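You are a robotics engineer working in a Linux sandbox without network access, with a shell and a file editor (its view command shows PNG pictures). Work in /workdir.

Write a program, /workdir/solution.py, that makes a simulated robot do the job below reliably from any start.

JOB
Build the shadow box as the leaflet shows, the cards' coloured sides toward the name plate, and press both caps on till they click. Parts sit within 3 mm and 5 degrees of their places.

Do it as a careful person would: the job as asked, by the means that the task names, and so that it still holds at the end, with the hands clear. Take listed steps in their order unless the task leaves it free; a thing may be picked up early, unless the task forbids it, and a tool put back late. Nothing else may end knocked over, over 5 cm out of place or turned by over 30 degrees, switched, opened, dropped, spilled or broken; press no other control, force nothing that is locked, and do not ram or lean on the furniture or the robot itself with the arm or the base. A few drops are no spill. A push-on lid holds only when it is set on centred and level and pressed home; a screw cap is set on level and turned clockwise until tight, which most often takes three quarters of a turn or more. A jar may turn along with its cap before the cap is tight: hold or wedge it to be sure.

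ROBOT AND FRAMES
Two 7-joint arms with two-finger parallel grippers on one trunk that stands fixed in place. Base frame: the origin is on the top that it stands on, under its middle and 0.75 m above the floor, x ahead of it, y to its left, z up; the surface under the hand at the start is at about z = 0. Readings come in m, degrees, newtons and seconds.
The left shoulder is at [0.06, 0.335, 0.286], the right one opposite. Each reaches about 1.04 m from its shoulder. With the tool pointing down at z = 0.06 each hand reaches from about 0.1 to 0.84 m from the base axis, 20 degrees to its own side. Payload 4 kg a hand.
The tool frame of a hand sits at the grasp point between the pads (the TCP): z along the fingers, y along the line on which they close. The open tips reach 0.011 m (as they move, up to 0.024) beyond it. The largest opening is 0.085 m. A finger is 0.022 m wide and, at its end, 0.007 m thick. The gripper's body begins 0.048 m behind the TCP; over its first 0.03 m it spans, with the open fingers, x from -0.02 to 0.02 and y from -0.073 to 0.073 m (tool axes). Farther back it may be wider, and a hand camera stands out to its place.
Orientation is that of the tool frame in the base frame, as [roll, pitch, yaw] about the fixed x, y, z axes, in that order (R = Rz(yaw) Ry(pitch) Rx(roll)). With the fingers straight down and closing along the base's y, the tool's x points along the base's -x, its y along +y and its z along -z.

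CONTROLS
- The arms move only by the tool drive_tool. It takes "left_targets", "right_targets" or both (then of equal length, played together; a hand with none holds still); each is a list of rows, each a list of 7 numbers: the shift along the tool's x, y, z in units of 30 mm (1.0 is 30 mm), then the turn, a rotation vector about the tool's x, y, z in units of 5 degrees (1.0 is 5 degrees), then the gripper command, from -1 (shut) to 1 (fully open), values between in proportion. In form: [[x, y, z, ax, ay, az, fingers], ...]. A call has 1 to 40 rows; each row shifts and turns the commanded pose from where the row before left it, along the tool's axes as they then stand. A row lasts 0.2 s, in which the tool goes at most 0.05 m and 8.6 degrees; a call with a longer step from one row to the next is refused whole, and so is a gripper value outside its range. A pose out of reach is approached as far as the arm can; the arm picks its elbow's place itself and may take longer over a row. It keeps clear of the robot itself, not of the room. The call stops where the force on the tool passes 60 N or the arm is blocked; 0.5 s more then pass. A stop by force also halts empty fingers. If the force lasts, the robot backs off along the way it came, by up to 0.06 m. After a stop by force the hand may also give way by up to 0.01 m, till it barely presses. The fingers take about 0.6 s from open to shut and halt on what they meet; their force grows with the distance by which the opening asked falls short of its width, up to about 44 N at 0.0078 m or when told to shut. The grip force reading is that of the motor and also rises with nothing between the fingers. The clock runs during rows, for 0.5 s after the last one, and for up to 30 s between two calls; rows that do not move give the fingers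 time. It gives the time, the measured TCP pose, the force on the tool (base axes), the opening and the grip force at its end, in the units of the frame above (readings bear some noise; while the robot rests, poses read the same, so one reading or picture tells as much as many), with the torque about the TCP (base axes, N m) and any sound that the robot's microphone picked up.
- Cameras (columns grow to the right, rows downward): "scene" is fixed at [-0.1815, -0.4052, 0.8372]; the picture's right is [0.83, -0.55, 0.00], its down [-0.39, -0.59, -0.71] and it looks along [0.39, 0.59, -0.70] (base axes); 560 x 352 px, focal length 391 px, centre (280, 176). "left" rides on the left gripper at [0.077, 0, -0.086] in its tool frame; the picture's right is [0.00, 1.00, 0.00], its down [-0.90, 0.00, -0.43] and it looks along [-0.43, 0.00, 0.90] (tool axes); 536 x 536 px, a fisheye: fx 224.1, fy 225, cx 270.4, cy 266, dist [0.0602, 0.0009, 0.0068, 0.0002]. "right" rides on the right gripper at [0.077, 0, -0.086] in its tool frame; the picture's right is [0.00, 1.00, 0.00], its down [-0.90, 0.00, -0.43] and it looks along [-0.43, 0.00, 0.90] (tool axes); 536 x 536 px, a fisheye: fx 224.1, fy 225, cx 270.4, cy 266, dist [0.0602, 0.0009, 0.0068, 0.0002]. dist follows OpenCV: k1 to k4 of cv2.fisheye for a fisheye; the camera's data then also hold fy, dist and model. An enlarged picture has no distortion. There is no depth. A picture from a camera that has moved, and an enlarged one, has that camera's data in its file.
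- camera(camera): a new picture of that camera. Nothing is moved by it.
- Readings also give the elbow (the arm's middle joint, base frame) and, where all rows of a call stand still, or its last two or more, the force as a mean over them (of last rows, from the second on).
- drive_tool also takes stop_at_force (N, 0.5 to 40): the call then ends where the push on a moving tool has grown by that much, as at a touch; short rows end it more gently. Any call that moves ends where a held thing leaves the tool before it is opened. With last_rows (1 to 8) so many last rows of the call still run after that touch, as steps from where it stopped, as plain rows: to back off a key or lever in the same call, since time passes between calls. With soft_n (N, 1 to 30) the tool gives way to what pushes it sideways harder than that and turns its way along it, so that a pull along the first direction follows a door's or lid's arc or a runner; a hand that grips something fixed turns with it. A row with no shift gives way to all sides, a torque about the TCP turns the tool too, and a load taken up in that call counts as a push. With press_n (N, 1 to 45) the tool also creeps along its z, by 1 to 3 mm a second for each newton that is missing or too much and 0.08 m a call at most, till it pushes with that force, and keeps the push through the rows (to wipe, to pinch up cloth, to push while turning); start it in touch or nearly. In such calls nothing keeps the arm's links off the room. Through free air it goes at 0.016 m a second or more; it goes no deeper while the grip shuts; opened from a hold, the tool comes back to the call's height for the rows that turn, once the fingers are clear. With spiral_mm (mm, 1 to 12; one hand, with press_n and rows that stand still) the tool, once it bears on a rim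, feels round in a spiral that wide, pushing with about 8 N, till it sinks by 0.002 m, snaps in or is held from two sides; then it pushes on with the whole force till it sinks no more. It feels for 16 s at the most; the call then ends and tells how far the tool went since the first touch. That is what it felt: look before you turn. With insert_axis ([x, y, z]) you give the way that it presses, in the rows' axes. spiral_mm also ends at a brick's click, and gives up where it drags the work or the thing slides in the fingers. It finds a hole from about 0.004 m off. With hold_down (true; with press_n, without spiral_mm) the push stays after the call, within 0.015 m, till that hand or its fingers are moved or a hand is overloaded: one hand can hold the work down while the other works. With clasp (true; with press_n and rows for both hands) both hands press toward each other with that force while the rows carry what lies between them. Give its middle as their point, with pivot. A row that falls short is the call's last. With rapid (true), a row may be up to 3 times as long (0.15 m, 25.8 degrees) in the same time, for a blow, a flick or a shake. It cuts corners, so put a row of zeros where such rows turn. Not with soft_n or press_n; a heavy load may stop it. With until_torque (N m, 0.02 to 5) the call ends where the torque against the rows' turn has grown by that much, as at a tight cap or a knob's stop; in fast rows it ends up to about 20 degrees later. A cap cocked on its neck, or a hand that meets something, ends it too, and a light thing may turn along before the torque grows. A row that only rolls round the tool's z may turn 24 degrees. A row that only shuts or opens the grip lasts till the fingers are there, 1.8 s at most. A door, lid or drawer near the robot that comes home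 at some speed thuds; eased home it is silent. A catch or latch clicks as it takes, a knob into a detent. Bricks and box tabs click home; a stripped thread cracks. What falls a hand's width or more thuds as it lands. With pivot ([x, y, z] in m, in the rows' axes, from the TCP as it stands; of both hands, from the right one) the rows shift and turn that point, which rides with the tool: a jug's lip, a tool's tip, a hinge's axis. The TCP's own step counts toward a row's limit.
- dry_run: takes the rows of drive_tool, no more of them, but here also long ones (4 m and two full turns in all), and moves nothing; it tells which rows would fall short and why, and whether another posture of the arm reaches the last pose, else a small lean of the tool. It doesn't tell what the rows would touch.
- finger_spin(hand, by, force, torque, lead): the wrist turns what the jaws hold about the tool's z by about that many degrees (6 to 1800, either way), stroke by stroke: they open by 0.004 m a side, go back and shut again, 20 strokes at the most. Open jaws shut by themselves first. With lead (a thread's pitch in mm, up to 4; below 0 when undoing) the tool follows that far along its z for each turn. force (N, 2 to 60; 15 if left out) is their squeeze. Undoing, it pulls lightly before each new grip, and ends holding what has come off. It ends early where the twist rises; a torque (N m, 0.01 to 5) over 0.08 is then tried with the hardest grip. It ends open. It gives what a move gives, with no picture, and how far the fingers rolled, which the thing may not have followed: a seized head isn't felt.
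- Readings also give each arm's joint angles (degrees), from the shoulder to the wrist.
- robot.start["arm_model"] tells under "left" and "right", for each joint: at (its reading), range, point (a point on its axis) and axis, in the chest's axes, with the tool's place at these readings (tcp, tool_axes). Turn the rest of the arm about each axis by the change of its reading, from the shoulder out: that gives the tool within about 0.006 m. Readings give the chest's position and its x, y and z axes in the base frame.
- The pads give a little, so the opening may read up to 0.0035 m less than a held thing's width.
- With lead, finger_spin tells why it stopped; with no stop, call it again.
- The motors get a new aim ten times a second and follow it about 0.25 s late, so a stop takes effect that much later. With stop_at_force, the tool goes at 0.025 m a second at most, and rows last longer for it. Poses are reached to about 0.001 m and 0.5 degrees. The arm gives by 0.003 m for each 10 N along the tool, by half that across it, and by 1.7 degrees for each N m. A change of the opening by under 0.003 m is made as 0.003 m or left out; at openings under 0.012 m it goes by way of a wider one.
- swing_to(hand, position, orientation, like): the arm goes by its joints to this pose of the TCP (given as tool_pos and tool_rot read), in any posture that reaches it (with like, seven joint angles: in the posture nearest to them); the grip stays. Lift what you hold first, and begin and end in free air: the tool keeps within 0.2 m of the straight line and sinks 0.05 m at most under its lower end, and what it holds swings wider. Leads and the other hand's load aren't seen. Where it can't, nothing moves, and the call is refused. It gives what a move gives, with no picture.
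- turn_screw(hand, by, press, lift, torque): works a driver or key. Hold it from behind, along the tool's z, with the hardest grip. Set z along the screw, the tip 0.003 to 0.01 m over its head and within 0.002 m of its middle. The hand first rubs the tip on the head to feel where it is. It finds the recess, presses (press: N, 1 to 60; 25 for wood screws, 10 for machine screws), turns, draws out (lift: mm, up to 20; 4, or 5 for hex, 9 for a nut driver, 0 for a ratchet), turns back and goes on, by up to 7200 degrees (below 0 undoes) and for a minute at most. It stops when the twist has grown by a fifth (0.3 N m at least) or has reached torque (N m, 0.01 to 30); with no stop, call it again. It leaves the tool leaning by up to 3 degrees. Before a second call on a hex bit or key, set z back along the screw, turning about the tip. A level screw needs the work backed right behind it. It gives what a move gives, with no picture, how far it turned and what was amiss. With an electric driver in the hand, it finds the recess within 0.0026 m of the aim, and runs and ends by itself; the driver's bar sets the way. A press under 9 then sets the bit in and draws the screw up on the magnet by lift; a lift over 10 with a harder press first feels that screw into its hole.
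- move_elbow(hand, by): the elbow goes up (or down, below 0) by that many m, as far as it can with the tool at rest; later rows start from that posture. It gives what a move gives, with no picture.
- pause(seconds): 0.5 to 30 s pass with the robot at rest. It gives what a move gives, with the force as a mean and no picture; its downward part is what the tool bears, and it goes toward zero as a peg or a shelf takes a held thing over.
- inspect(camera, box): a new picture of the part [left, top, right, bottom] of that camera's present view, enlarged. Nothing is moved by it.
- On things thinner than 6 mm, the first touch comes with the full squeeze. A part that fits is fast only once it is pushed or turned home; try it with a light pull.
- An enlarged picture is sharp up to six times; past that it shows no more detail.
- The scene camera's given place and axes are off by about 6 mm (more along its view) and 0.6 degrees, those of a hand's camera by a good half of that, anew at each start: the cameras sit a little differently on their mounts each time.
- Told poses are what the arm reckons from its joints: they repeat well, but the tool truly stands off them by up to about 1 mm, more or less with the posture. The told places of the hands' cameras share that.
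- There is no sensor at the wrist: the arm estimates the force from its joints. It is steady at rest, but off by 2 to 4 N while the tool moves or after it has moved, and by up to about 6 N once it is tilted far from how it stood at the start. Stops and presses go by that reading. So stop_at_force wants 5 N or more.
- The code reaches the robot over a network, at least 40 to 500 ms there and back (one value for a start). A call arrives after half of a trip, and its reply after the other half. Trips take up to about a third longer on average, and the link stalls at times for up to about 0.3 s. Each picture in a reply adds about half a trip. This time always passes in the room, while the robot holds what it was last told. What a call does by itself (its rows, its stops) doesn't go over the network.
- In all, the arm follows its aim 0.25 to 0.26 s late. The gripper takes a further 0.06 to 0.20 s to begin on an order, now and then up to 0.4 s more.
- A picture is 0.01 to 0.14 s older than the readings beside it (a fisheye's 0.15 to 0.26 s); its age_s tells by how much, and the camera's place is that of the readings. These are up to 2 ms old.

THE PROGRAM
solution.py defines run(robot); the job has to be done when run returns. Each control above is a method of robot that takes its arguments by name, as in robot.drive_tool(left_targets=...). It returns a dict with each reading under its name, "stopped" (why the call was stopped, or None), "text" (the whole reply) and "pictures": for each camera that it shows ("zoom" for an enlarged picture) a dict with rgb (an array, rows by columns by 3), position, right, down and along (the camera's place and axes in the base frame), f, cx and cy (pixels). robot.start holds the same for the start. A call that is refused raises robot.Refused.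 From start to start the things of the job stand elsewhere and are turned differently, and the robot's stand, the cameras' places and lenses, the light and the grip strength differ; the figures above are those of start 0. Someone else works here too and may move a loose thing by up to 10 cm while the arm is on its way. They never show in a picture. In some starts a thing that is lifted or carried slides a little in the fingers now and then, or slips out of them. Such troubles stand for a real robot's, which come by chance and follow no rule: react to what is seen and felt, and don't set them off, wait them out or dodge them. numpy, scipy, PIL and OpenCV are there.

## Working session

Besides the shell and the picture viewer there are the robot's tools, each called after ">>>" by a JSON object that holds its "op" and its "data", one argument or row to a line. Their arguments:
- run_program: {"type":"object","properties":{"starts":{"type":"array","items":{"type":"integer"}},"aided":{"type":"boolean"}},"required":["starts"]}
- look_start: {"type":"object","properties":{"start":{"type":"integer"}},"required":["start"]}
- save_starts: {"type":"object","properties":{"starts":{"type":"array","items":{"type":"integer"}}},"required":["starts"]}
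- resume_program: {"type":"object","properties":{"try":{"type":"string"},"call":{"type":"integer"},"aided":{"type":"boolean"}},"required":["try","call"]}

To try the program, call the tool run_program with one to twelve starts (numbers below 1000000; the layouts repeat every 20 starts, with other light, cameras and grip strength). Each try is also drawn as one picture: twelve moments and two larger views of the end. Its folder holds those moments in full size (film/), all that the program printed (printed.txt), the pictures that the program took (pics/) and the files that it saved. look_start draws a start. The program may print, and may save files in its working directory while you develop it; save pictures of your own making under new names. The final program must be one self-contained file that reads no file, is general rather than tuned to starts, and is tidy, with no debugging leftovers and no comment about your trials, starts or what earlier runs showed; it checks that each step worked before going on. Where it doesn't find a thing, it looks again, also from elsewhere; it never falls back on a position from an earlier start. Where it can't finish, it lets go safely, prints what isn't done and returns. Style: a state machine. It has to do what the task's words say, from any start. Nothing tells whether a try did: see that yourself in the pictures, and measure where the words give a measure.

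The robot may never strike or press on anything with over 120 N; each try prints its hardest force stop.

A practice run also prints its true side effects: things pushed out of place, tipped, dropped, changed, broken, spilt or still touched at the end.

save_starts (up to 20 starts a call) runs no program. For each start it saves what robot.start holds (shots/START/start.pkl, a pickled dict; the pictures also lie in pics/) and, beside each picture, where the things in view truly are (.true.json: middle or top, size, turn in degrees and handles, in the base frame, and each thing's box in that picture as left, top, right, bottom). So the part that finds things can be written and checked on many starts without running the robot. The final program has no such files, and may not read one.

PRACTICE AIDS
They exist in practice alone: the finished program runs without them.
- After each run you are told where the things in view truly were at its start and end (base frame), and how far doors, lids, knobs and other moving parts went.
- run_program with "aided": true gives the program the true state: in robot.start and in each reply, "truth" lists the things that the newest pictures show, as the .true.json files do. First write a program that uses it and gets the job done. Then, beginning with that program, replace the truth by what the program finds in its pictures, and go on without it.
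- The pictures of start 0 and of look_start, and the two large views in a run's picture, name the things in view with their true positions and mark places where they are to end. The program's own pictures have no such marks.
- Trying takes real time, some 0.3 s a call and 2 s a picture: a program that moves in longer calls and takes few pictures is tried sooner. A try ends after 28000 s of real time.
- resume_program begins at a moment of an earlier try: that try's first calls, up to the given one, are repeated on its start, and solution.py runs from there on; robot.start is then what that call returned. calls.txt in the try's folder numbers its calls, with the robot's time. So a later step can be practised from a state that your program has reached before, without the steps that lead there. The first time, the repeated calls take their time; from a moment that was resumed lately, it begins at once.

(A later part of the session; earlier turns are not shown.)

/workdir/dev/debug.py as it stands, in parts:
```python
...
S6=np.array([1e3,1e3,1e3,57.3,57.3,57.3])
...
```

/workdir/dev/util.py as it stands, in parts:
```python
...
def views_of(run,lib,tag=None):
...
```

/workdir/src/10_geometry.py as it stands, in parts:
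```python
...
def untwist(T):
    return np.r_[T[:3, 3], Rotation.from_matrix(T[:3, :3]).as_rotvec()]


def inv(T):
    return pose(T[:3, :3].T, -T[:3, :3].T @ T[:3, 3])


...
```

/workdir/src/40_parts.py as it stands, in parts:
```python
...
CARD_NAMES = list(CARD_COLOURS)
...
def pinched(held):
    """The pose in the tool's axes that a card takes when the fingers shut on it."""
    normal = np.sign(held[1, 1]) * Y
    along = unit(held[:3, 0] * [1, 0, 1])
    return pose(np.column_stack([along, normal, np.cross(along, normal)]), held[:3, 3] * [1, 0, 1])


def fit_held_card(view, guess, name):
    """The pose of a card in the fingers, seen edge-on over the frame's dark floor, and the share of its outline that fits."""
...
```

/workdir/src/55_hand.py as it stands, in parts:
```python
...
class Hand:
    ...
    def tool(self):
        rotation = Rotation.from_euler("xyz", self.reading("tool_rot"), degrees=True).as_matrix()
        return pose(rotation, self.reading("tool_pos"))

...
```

```bash
cd /workdir && cat src/60_* dev/debug.py dev/exp3.py dev/util.py dev/build.sh
```

```text
# ------------------------------------------------------------------ the job

TABLE = (0.05, 0.6, -0.6, 0.65)
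CARRY_HEIGHT = 0.162


def tips_at(point, heading=0.0, lean=0.0, opening=0.0):
    """The tool's pose that puts the fingertips at a point. The camera stands out toward `heading`; `lean` tips it down."""
    return shift(*point) @ turn(Z, heading) @ turn(Y, lean) @ FINGERS_DOWN @ shift(z=-finger_reach(opening))


class Plan:
    """Which hand takes a thing, how it holds it (the tool's pose in the thing's axes) and how it carries it."""

    def __init__(self, hand, grip, spin, detour):
        self.hand, self.grip, self.spin, self.detour = hand, grip, spin, detour
        self.joints = None

    def way(self, start, goal):
        """The tool's poses that carry the thing from one pose to another, turning it the planned way round."""
        spin = self.spin + wrap(yaw_of(goal) - yaw_of(start) - self.spin)
        start, goal = start @ self.grip, goal @ self.grip
        rest = untwist(inv(turn(Z, spin) @ start) @ goal)[3:]
        count = int(max(3, abs(spin) / (25 * DEG), apart(start, goal)[0] / 0.07))
        poses = []
        for share in np.linspace(0, 1, count + 1)[1:]:
            T = turn(Z, share * spin) @ start @ turn(rest, share)
            T[:3, 3] = (1 - share) * start[:3, 3] + share * goal[:3, 3] + self.detour * np.sin(np.pi * share)
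            poses.append(T)
        return poses

    def route(self, source, target, height):
        """All of the tool's poses from the grasp to the release, with the thing's origin carried at that height."""
        start, goal = at_height(source, height), at_height(target, height)
        return [source @ self.grip, start @ self.grip] + self.way(start, goal) + [target @ self.grip]


def make_plans(hands, grips, source, targets, height, corners):
    """The ways to bring a thing from `source` to one of the targets, the easiest first. Grips are (cost, pose) pairs."""
    found = []
    for hand in hands:
        obstacles = hand.obstacles(False)
        for cost, grip in grips:
            load = apply(inv(grip), corners)
            if np.isinf(hand.strain([source @ grip], obstacles)[0]):
                continue
            for target in targets:
                if np.isinf(hand.strain([target @ grip], obstacles)[0]):
                    continue
                spin = wrap(yaw_of(target) - yaw_of(source))
                for spin, detour in itertools.product((spin, spin - np.copysign(2 * np.pi, spin)), (0, 0.08)):
                    plan = Plan(hand, grip, spin, detour * X)
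                    strain, plan.joints = hand.strain(plan.route(source, target, height), obstacles, load)
                    if np.isfinite(strain):
                        found.append((strain + cost + 0.03 * abs(spin) + detour + 0.15 * hand.parked, len(found), plan))
    return [plan for _, _, plan in sorted(found)]


class Job:
    """The state machine. Each state is a method that gives the next state, or raises Trouble."""

    def __init__(self, robot):
        readings, self.room = dict(robot.start), Room()
        self.hands = left, right = [Hand(robot, side, readings, self.room) for side in ("left", "right")]
        left.other, right.other = right, left
        self.frame = None
        self.cards = {}
        self.inserted = 0
        self.plan = None
        self.held = None

    # The frame

    def use(self, hand):
        """Clears the way for a hand, and makes sure that the place of its camera is known."""
        hand.other.park()
        if not hand.calibrated:
            self.calibrate(hand)

    def find_frame(self):
        left, right = self.hands
        for hand, spot in ((right, (0.27, 0.0)), (left, (0.3, 0.15)), (right, (0.3, -0.2)), (left, (0.3, 0.35))):
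            hand.other.park()
            hand.visit(hand.vantages(np.array([*spot, 0.0]), 0.5))
            for _, guess in search(hand.look(), FRAME_LAYERS, np.arange(0, 360, 4) * DEG, TABLE, count=3):
                seen = lock_frame(hand.look(apply(guess, FRAME_BOX * [1.15, 1.15, 1])), guess, (0, np.pi))
                if seen is not None:
                    self.frame = levelled(seen, 0)
                    self.calibrate(hand)
                    return self.survey_cards
        raise Trouble("the frame is nowhere to be seen")

    def calibrate(self, hand):
        """Looks at the frame from several sides, and finds from that how the camera sits on the hand."""
        tools, sightings = [], []
        for sight in ((0, 0, -1), (0.3, 0, -1), (-0.15, 0.3, -1), (-0.15, -0.3, -1)):
            places = hand.vantages(self.frame[:3, 3] + WALL_TOP * Z, 0.27, np.array(sight), 15 * DEG)
            places.sort(key=lambda T: sum(apart(T, tool)[1] < 65 * DEG for tool in tools))
            if not places:
                continue
            hand.visit(places)
            seen = lock_frame(hand.look(apply(self.frame, FRAME_BOX)), self.frame)
            if seen is not None:
                tools.append(hand.tool)
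                sightings.append(inv(hand.tool @ hand.camera) @ seen)
                hand.camera, self.frame = solve_mount(hand.told_camera, self.frame, tools, sightings)
        if len(tools) < 3:
            raise Trouble(f"the {hand.side} camera doesn't see the frame well")
        hand.calibrated = True

    # The cards

    def survey_cards(self):
        """Finds the stand, and on it the cards that are left: their places, their colours and the way they face."""
        hand = self.hands[0]
        self.use(hand)
        hand.visit(hand.vantages(np.array([0.32, 0.3, 0.0]), 0.5))
        layers = stand_layers(range(-3, 4))
        stand = search(hand.look(), layers, np.arange(0, 180, 2) * DEG, TABLE)[0][1]
        views = []
        for lean in (0.22, -0.22):
            hand.visit(hand.vantages(stand[:3, 3] + STAND_TOP * Z, 0.28, lean * stand[:3, 1] - Z, 12 * DEG))
            views.append(hand.look(apply(stand, STAND_BOX)))
            x, y = stand[:2, 3]
            yaws = yaw_of(stand) + np.arange(-8, 9) * DEG
            stand = search(views[-1], layers, yaws, (x - 0.2, x + 0.2, y - 0.2, y + 0.2), cell=2 * MM)[0][1]
        slots = [read_slot(views, stand @ shift(y=slot * STAND_PITCH, z=STAND_TOP)) for slot in range(-3, 4)]
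        misses = np.array([miss for miss, _ in slots])
        note(misses)
        self.cards = {CARD_NAMES[self.inserted + column]: slots[row][1][self.inserted + column]
                      for row, column in zip(*linear_sum_assignment(misses[:, self.inserted:]))}
        note({n: (T[:2, 3] * 1e3, round(yaw_of(T) / DEG, 1)) for n, T in self.cards.items()})
        self.room.parts_end = max(stand[0, 3] + 0.15, self.frame[0, 3] + 0.1)
        return self.reach_card

    def reach_card(self):
        """Brings a hand over the next card, in a posture from which it can carry the card all the way."""
        card, slot = self.cards[CARD_NAMES[self.inserted]], self.frame @ slot_pose(self.inserted)
        grips = [(2 * lean + 15 * abs(offset - 0.02), tips_at((end * offset, 0, -14 * MM), (1 - end) * np.pi / 2, lean))
                 for end in (-1, 1) for offset, lean in ((0.02, 0), (0.04, 0), (0.01, 15 * DEG), (0.04, 15 * DEG), (0.04, 28 * DEG))]
        height = CARRY_HEIGHT + CARD_HEIGHT
        for plan in make_plans(self.hands, grips, card, [slot], height, CARD_CORNERS)[:6]:
            hand = plan.hand
            self.use(hand)
            hand.opening = 22 * MM
            hand.travel(raised(card, 0.04) @ plan.grip, plan.joints)
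            if hand.in_reach(plan.route(card, slot, height)):
                self.plan = plan
                return self.pick_card
        raise Trouble("no hand can carry the card to its slot")

    def pick_card(self):
        name, plan, hand = CARD_NAMES[self.inserted], self.plan, self.plan.hand
        hand.set_opening(22 * MM)
        card = self.cards[name]
        view = hand.look(apply(card, box_corners((-0.09, -0.02, 0), (0.09, 0.02, 0))))
        card, share = fit_top_edge(view, card, white_from(name), 8 * MM, 8 * MM)
        note("prepick", untwist(inv(self.cards[name]) @ card) * S6, share, [round(card_miss(view, card, n), 1) for n in CARD_NAMES])
        if share < 0.4:
            raise Trouble(f"the {name} card isn't where it was")
        self.cards[name] = card
        hand.settle(raised(card, 0.02) @ plan.grip, [(0, 0, 0.024)])
        hand.go(raised(hand.aim, -0.02), stop_at_force=10)
        self.held = inv(hand.tool) @ card
        hand.set_opening(0)
        hand.go(raised(hand.aim, 0.03), speed=0.06, rest=0)
        hand.go(raised(hand.aim, CARRY_HEIGHT - STAND_FLOOR - 0.03), rest=0)
        return self.carry_card

    def carry_card(self):
        plan, hand = self.plan, self.plan.hand
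        slot = self.frame @ slot_pose(self.inserted)
        hand.go(*plan.way(hand.aim @ inv(plan.grip), at_height(slot, CARRY_HEIGHT + CARD_HEIGHT)))
        return self.insert_card

    def insert_card(self):
        hand = self.plan.hand
        view = hand.look(np.vstack([apply(self.frame, FRAME_BOX), apply(hand.tool @ self.held, CARD_CORNERS)[:0]]))
        frame, share = fit_outline([view], frame_outline, self.frame, [3 * MM, 3 * MM, 0, 0, 0, 2 * DEG], np.array([3, 1.5, 0.8, 0.5]) * MM)
        note('frame', share, untwist(inv(self.frame) @ frame) * S6, 'held', untwist(self.held) * S6)
        self.frame = frame
        hand.look(apply(hand.tool, held_card_box(self.held)))
        slot = self.frame @ slot_pose(self.inserted)
        depth = WALL_TOP - FLOOR
        hand.settle(raised(slot, depth + 4 * MM) @ inv(self.held), apply(self.held, CARD_CORNERS[::2]))
        hand.go(raised(hand.aim, -16 * MM), stop_at_force=10)
        hand.look(apply(hand.tool, held_card_box(self.held)))
        hand.go(raised(hand.aim, -depth + 13 * MM), stop_at_force=10)
        note('force', hand.reading('contact_force'), untwist(inv(slot) @ hand.tool @ self.held) * S6)
        hand.set_opening(12 * MM)
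        hand.go(raised(hand.aim, 0.06))
        hand.look(apply(self.frame, FRAME_BOX))
        self.inserted += 1
        return self.reach_card if self.inserted < 7 else None


# ---- development only
import pickle, time, traceback
S6=np.array([1e3,1e3,1e3,57.3,57.3,57.3])
np.set_printoptions(suppress=True,linewidth=170,precision=2)
VIEWS=[]; TAG=['']; LOG=open('log.txt','w'); JOB=[None]
def note(*a): print(*a,file=LOG,flush=True)
def thing(r,name): return [t for t in r['truth'] if t['name']==name]
_look=Hand.look
def look(self,points=None):
    v=_look(self,points); j=JOB[0]
    VIEWS.append(dict(side=self.side,pose=v.pose,tool=v.tool,gap=v.gap,tag=TAG[0],f=v.focal[0],clock=self.readings['clock'],
        job={k:x for k,x in vars(j).items() if k not in('hands','room','plan','robot') and not callable(x)} if j else None, grip=j.plan.grip if j and j.plan else None))
    VIEWS[-1]=pickle.loads(pickle.dumps(VIEWS[-1]))
    note('   view',len(VIEWS)-1,self.side); pickle.dump(VIEWS,open('views.pkl','wb')); return v
Hand.look=look
def spy(name,show):
    f=globals()[name]
    def g(*a,**k):
        r=f(*a,**k); note('   ',name,*show(r,*a,**k)); return r
    globals()[name]=g
spy('fit_outline',lambda r,views,outline,start,*a,**k:(getattr(outline,'__name__',''),untwist(inv(start)@r[0])*S6,round(r[1],2)))
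spy('search',lambda r,*a,**k:[(round(float(s),2),T[:2,3]*1e3,round(yaw_of(T)/DEG)) for s,T in r])
spy('solve_mount',lambda r,told,frame,tools,sights:(untwist(inv(told)@r[0])*S6,r[1][:2,3]*1e3,round(yaw_of(r[1])/DEG,2),[untwist(inv(r[1]@shift(z=WALL_TOP))@t@r[0]@s@shift(z=WALL_TOP))*S6 for t,s in zip(tools,sights)] if len(tools)==4 else ''))
spy('make_plans',lambda r,*a:(len(r),[(p.hand.side,untwist(p.grip@FINGERS_DOWN)*S6,round(p.spin/DEG),p.detour[0]) for p in r[:1]]))
_drive=Hand.drive
def drive(self,poses,**o):
    r=_drive(self,poses,**o)
    if r or o or self.readings.get('sound'): note('    drive',self.side,o,r,'F',self.reading('contact_force'),'gap',self.gap,'err',untwist(inv(poses[-1])@self.tool)*S6,self.readings.get('sound'))
    return r
Hand.drive=drive
def run(robot):
    job=Job(robot); JOB[0]=job
    state=job.find_frame
    while state:
        TAG[0]=state.__name__; note(TAG[0],job.hands[0].readings['clock'],[h.reading('joint angles') for h in job.hands if not h.parked])
        try: state=state()
        except Trouble as t:
            print('trouble',t); note(traceback.format_exc()); break
import json,glob,numpy as np,cv2
from PIL import Image
def load(path):
    if not path.endswith('.png'): path+='.png'
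    d=json.load(open(path[:-4]+'.json'))
    d={k:(np.array(v) if isinstance(v,list) else v) for k,v in d.items()}
    d['rgb']=np.array(Image.open(path).convert('RGB'))
    return d
def save(path,im): Image.fromarray(np.clip(im,0,255).astype(np.uint8)).save(path)
def bundle(V,Ts,g,free,model,reaches,lib,pose_sigma=None,tol=0.4):
    """joint fit of geometry g[free] (mm) and one pose per view"""
    MM=1e-3; nf=len(free); g=g.copy(); Ts=list(Ts)
    for reach in reaches:
        M=[]
        for v,T in zip(V,Ts):
            eye=lib.apply(lib.inv(T),v.eye); found,normal,good=lib.find_edges(v,T,model(g,eye),reach*MM); M.append((eye,found,normal,good))
        for it in range(4):
            N=nf+6*len(V); A=np.eye(N)*1e-3; b=np.zeros(N); allr=[]
            for i,(v,T,(eye,found,normal,good)) in enumerate(zip(V,Ts,M)):
                def res(x):
                    gg=g.copy(); gg[free]+=x[:nf]
                    return np.sum((v.project(lib.apply(T@lib.twist(x[nf:]*MM),model(gg,eye)[:,:3]))-found)*normal,-1)[good]
                r=res(np.zeros(nf+6)); J=np.column_stack([(res(e*1e-3)-r)/1e-3 for e in np.eye(nf+6)])
                w=1/(1+(r/(tol*max(1,reach)))**2); idx=np.r_[np.arange(nf),nf+6*i+np.arange(6)]
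                A[np.ix_(idx,idx)]+=J.T@(J*w[:,None]); b[idx]+=J.T@(w*r); allr.append(r)
            x=-np.linalg.solve(A,b); g[free]+=x[:nf]; Ts=[T@lib.twist(x[nf+6*i:][:6]*MM) for i,T in enumerate(Ts)]
        print(reach,g.round(2).tolist(),np.median(np.abs(np.concatenate(allr))).round(3))
    return g,Ts
def truths(s):
    things={}
    for c in ['scene','right','left']:
        for t in json.load(open(f'shots/{s}/pics/000_{c}.true.json'))['things']: things[(t['name'],tuple(t['centre']))]=t
    return list(things.values())
def views_of(run,lib,tag=None):
    import pickle,os
    meta=pickle.load(open(run+'/views.pkl','rb'))
    fs=[f for f in sorted(glob.glob(run+'/pics/*.png')) if not os.path.basename(f).startswith('000_')]
    out=[];j=0
    for m in meta:
        while True:
            f=fs[j]; j+=1; d=json.load(open(f[:-4]+'.json'))
            if np.linalg.norm(np.array(d['position'])-m['pose'][:3,3])<0.015 and ('f' not in m or abs(m['f']-d['f'])<0.2) and not (m['tag']!='over' and 'dist' in d and 'f' not in m): break
        if tag is None or m['tag'].startswith(tag):
            v=lib.View(load(f),m['pose'],m['tool'],m['gap']); v.tag=m['tag']; v.file=f; v.meta=m; out.append(v)
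    return out
def overlay(v,pts,scale=2,crop=None):
    im=cv2.resize(v.image[...,:3],None,fx=scale,fy=scale,interpolation=cv2.INTER_CUBIC).clip(0,255).astype(np.uint8).copy()
    for p in v.project(pts): cv2.circle(im,tuple(int(round(x)) for x in np.clip((p+0.5)*scale-0.5,-9,9999)),1,(0,255,0) ,-1)
    return im
#!/bin/bash
# build.sh [extra files...]: concatenates the sources into solution.py
cd /workdir; cat src/[0-9]*.py "$@" > solution.py
```

View /workdir/start0/pics/000_scene.png

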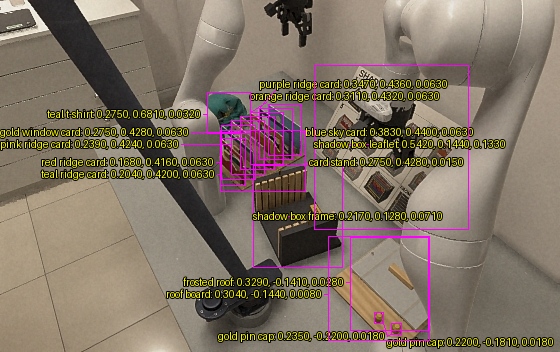

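```bash
cd /workdir && ls runs runs/*/ | head -80; cat shots/0/pics/000_scene.true.json | head -c 5000; cat dev/mosaic.py dev/t_held.py dev/t_cap.py
```

```text
runs:
002_start0
003_start0
004_start0
005_start8
006_start8
007_start2
008_start10
009_start1
009_start9
010_start0
010_start1
010_start2
011_start0
011_start1
011_start2
011_start3
011_start4
011_start5

runs/002_start0/:
calls.txt
film
film.png
pics
printed.txt
solution.py

runs/003_start0/:
calls.txt
film
film.png
pics
printed.txt
solution.py

runs/004_start0/:
calls.txt
film
film.png
pics
printed.txt
solution.py

runs/005_start8/:
calls.txt
film
film.png
pics
printed.txt
solution.py

runs/006_start8/:
calls.txt
film
film.png
pics
printed.txt
solution.py

runs/007_start2/:
calls.txt
film
film.png
pics
printed.txt
solution.py

runs/008_start10/:
calls.txt
film
film.png
pics
printed.txt
solution.py

runs/009_start1/:
calls.txt
film
film.png
{"time_s": 0.0, "things": [{"name": "shadow box frame", "centre": [0.217, 0.128, 0.071], "size": [0.196, 0.166, 0.142], "yaw": 79.0, "tilt": 0, "foot_top_z": [0.0, 0.143], "box": [253, 165, 342, 267]}, {"name": "blue sky card", "centre": [0.383, 0.44, 0.063], "size": [0.16, 0.003, 0.11], "yaw": -84.0, "tilt": 0, "foot_top_z": [0.008, 0.118], "box": [268, 104, 301, 155]}, {"name": "pink ridge card", "centre": [0.239, 0.424, 0.063], "size": [0.16, 0.003, 0.11], "yaw": -84.0, "tilt": 0, "foot_top_z": [0.008, 0.118], "box": [231, 120, 264, 174]}, {"name": "orange ridge card", "centre": [0.311, 0.432, 0.063], "size": [0.16, 0.003, 0.11], "yaw": -84.0, "tilt": 0, "foot_top_z": [0.008, 0.118], "box": [250, 112, 283, 164]}, {"name": "red ridge card", "centre": [0.168, 0.416, 0.063], "size": [0.16, 0.003, 0.11], "yaw": -84.0, "tilt": 0, "foot_top_z": [0.008, 0.118], "box": [220, 138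, 245, 185]}, {"name": "purple ridge card", "centre": [0.347, 0.436, 0.063], "size": [0.16, 0.003, 0.11], "yaw": -84.0, "tilt": 0, "foot_top_z": [0.008, 0.118], "box": [259, 108, 292, 159]}, {"name": "teal ridge card", "centre": [0.204, 0.42, 0.063], "size": [0.16, 0.003, 0.11], "yaw": -84.0, "tilt": 0, "foot_top_z": [0.008, 0.118], "box": [221, 125, 255, 179]}, {"name": "gold window card", "centre": [0.275, 0.428, 0.063], "size": [0.16, 0.003, 0.11], "yaw": -84.0, "tilt": 0, "foot_top_z": [0.008, 0.118], "box": [240, 116, 274, 169]}, {"name": "frosted roof", "centre": [0.329, -0.141, 0.028], "size": [0.196, 0.144, 0.024], "yaw": -85.0, "tilt": 0, "foot_top_z": [0.016, 0.04], "box": [350, 237, 428, 330]}, {"name": "gold pin cap", "centre": [0.235, -0.22, 0.018], "size": [0.018, 0.018, 0.02], "yaw": -64.0, "tilt": 0, "foot_top_z": [0.008, 0.028], "box": [391, 323, 401, 334]}, {"name": "gold pin cap", "centre": [0.22, -0.181, 0.018], "size": [0.018, 0.018, 0.02], "yaw": -85.0, "tilt": 0, "foot_top_z": [0.008, 0.028], "box": [374, 312, 383, 323]}, {"name": "shadow box leaflet", "centre": [0.542, 0.144, 0.133], "size": [0.42, 0.193, 0.265], "yaw": -89.0, "tilt": 0, "foot_top_z": [0.0, 0.265], "box": [314, 65, 468, 229]}, {"name": "roof board", "centre": [0.304, -0.144, 0.008], "size": [0.21, 0.22, 0.016], "yaw": -85.0, "tilt": 0, "foot_top_z": [0.0, 0.016], "box": [328, 236, 429, 340]}, {"name": "teal t-shirt", "centre": [0.275, 0.681, 0.032], "corners": [[0.176, 0.725, 0.002], [0.345, 0.581, 0.004], [0.376, 0.63, 0.004], [0.227, 0.799, 0.008]], "top_z": 0.111, "own_corners": [[0.354, 0.685, 0.001], [0.282, 0.677, 0.001], [0.225, 0.779, 0.001], [0.329, 0.604, 0.001]], "lies_open": 0.2, "neck": [0.191, 0.704, 0.005], "box": [207, 92, 250, 133]}, {"name": "card stand", "centre":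 [0.275, 0.428, 0.015], "size": [0.18, 0.25, 0.03], "yaw": -84.0, "tilt": 0, "foot_top_z": [0.0, 0.03], "box": [220, 130, 305, 191]}]}import sys,glob
from PIL import Image
# usage: mosaic.py out cols rot files...
out,cols,rot=sys.argv[1],int(sys.argv[2]),int(sys.argv[3]); fs=sys.argv[4:]
ims=[Image.open(f).convert('RGB').rotate(rot) for f in fs]
w=max(i.width for i in ims);h=max(i.height for i in ims)
W=Image.new('RGB',(w*cols,h*((len(ims)+cols-1)//cols)))
for k,i in enumerate(ims): W.paste(i,(w*(k%cols),h*(k//cols)))
W.save(out)
import sys; sys.path.insert(0,'dev'); sys.path.insert(0,'.')
from util import *; from solution import *; import solution
ims=[]
for s in range(6):
  V=views_of(f'runs/011_start{s}',solution,'insert_card')
  for v in V[1::4]:
    j=v.meta['job']; C0=v.tool@pinched(j['held']); e=np.sign(j['held'][0,0]); n=CARD_NAMES[j['inserted']]
    t=time.time(); C,sh=fit_held_card(v,C0,n); d=untwist(inv(C0)@C)*S6
    print(s,j['inserted'],v.meta['side'][0],e,d,round(sh,2),'bottom',((apply(inv(C0)@C,CARD_CORNERS[::2])-CARD_CORNERS[::2])*1e3).ravel(),'eye',round(apply(inv(C),v.eye)[1]*1e3,1))
    pts=np.array([(e*.08,y,z) for y in (-.0015,.0015) for z in (0,-.11)])
    im=v.image[...,:3].clip(0,255).astype(np.uint8).copy(); P=v.project(apply(C,pts))
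    for p,d in zip(P,(1,1,-1,-1)):
        d=np.sign(p[0]-P[:,0].mean()); cv2.line(im,(int(p[0]+4*d),int(round(p[1]))),(int(p[0]+16*d),int(round(p[1]))),(0,255,0),1)
    c=int(P[:,0].mean()); im=im[:,c-57:c+57].copy(); cv2.putText(im,f"{s}.{j['inserted']}",(2,14),0,0.5,(0,255,0)); ims.append(im)
while len(ims)%14: ims.append(ims[0]*0)
save('/tmp/m.png',np.vstack([np.hstack(ims[i:i+14]) for i in range(0,len(ims),14)]))
import sys; sys.path.insert(0,'dev'); sys.path.insert(0,'.')
from util import *; from solution import *; import solution
VV=[];TT=[]
items=[(v,s) for s in(1,9) for v in views_of(f'runs/009_start{s}',solution,'cap')]+[(View(load(f)),8) for f in sorted(glob.glob('runs/006_start8/pics/*zoom.png'))]
fc=solution.fit_cap; SH=[]
def spy(*a,**k):
    r=fc(*a,**k); SH.append(round(float(r[1]),2)); return r
solution.fit_cap=spy
for v,s in items:
    caps=[t for t in truths(s) if 'cap' in t['name']]
    c=min(caps,key=lambda t:np.linalg.norm(v.project(np.array(t['centre']))-268))
    if np.linalg.norm(v.project(np.array(c['centre']))-268)>200: continue
    SH.clear(); t=time.time(); T=lock_cap(v,np.array(c['centre']))
    print(s,None if T is None else ((apply(T,(0,0,.01))-c['centre'])*1e3,T[:3,2]),sorted(SH)[::-1][:6],round(time.time()-t,1))
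    if T is not None: VV.append(v); TT.append(T)
def model(g,eye):
    e=cap_outline(eye); r=np.hypot(e[:,0],e[:,1]); e[:,:2]*=np.where(r<.006,g[2]/5,1)[:,None]; e[:,2]=np.interp(e[:,2],[0,.0155,.02],[0,g[1]*MM,g[0]*MM]); return e
g,TT=bundle(VV,TT,np.array([20,15.5,5.]),np.arange(3),model,[.7,.5,.4],solution)
ims=[cv2.resize(overlay(v,apply(T,model(g,apply(inv(T),v.eye))[:,:3]),2),(400,400),interpolation=cv2.INTER_AREA) for v,T in zip(VV,TT)]
while len(ims)%4: ims.append(ims[0]*0)
save('/tmp/m.png',np.vstack([np.hstack(ims[i:i+4]) for i in range(0,len(ims),4)]))
```

```bash
cd /workdir && cat > dev/t_entry.py <<'EOF'
import sys; sys.path.insert(0,'dev'); sys.path.insert(0,'.')
from util import *; from solution import *; import solution
for s in range(6):
  V=views_of(f'runs/011_start{s}',solution,'insert_card')
  for a,v in zip(V[1::4],V[2::4]):
    j=v.meta['job']; n=CARD_NAMES[j['inserted']]
    C0,sh0=fit_held_card(a,a.tool@pinched(j['held']),n); held=inv(a.tool)@C0
    C,sh=fit_held_card(v,v.tool@held,n)
    print(s,j['inserted'],round(v.gap*1e3,1),round(sh0,2),untwist(inv(v.tool@held)@C)*S6,round(sh,2))
EOF
cp log.txt /tmp/log_old.txt; python dev/t_entry.py; grep -h "trouble" runs/011_start*/printed.txt; tail -5 runs/011_start0/calls.txt | cut -c1-300
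```

```text
0 0 2.9 0.99 [-0.05 -0.29 -0.75  0.17  0.7  -0.25] 0.96
0 1 2.9 0.99 [-0.03  0.01  0.2   0.02 -0.03 -0.01] 0.99
0 2 2.9 0.99 [-0.03  0.15  0.66  0.01 -0.34  0.08] 0.95
0 3 3.3 0.92 [ 0.14  0.05  0.85  0.04 -0.73  0.05] 0.88
0 4 2.9 0.96 [ 0.02 -0.05 -0.2  -0.02  0.08 -0.05] 0.97
0 5 3.3 0.98 [ 0.42  0.06  0.25 -0.04 -0.55  0.06] 0.96
1 0 2.9 1.0 [ 0.07  0.08 -1.03  0.03 -0.88 -0.07] 0.92
2 0 2.7 1.0 [-0.11  0.    0.68  0.02 -0.06 -0.06] 1.0
3 0 2.8 1.0 [ 0.14  0.05  1.33 -0.19  0.39  0.06] 0.97
3 1 2.8 0.98 [-0.04 -0.01 -0.55  0.07 -0.2   0.06] 0.95
3 2 2.8 1.0 [ 0.09 -0.05  0.6   0.03  0.06  0.03] 0.95
3 3 2.8 1.0 [ 0.03 -0.17 -0.82  0.06 -0.69  0.15] 0.9
3 4 2.8 0.99 [ 0.01 -0.03 -0.21 -0.01 -0.2   0.03] 0.93
3 5 2.8 0.97 [-0.08 -0.01 -1.04 -0.26 -0.32 -0.  ] 0.99
3 6 2.8 1.0 [ 0.08 -0.02  0.51 -0.07  0.04  0.11] 0.97
4 0 2.8 1.0 [ 0.05  0.08 -1.57  0.04  0.86  0.07] 0.9
4 1 2.8 1.0 [ 0.17 -0.05  1.5   0.11  0.41 -0.01] 1.0
4 2 2.8 1.0 [-0.09  0.01  1.14 -0.12 -0.46 -0.02] 0.94
4 3 2.8 1.0 [ 0.07  0.01 -1.95 -0.08  1.07 -0.04] 0.97
4 4 2.8 1.0 [-0.03  0.01  0.23 -0.11 -0.04 -0.02] 0.99
4 5 2.8 0.97 [-0.08  0.12  1.08 -0.15 -0.34  0.05] 0.94
4 6 2.8 0.95 [-0.05 -0.05  0.29 -0.01 -0.03 -0.04] 0.98
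5 0 2.7 1.0 [-0.05 -0.11  0.47  0.03 -0.03 -0.08] 0.99
5 1 3.1 1.0 [-1.3   0.01  2.54  0.29 -5.49  0.09] 1.0
trouble the left hand was stopped: stopped in row 1 (left hand): the force on the tool changed by as much as was asked; the commanded pose now lies on the row's line, as far along as the tool got
trouble the left hand was stopped: stopped in row 1 (left hand): the force on the tool changed by as much as was asked; the commanded pose now lies on the row's line, as far along as the tool got
trouble the right hand was stopped: stopped in row 2 (right hand): the force on the tool changed by as much as was asked; the commanded pose now lies on the row's line, as far along as the tool got
trouble the right hand was stopped: stopped in row 1 (right hand): the force on the tool changed by as much as was asked; the commanded pose now lies on the row's line, as far along as the tool got
209 332.5 s drive_tool
210 333.4 s drive_tool
211 334.4 s drive_tool
212 335.3 s drive_tool
213 336.6 s drive_tool
```

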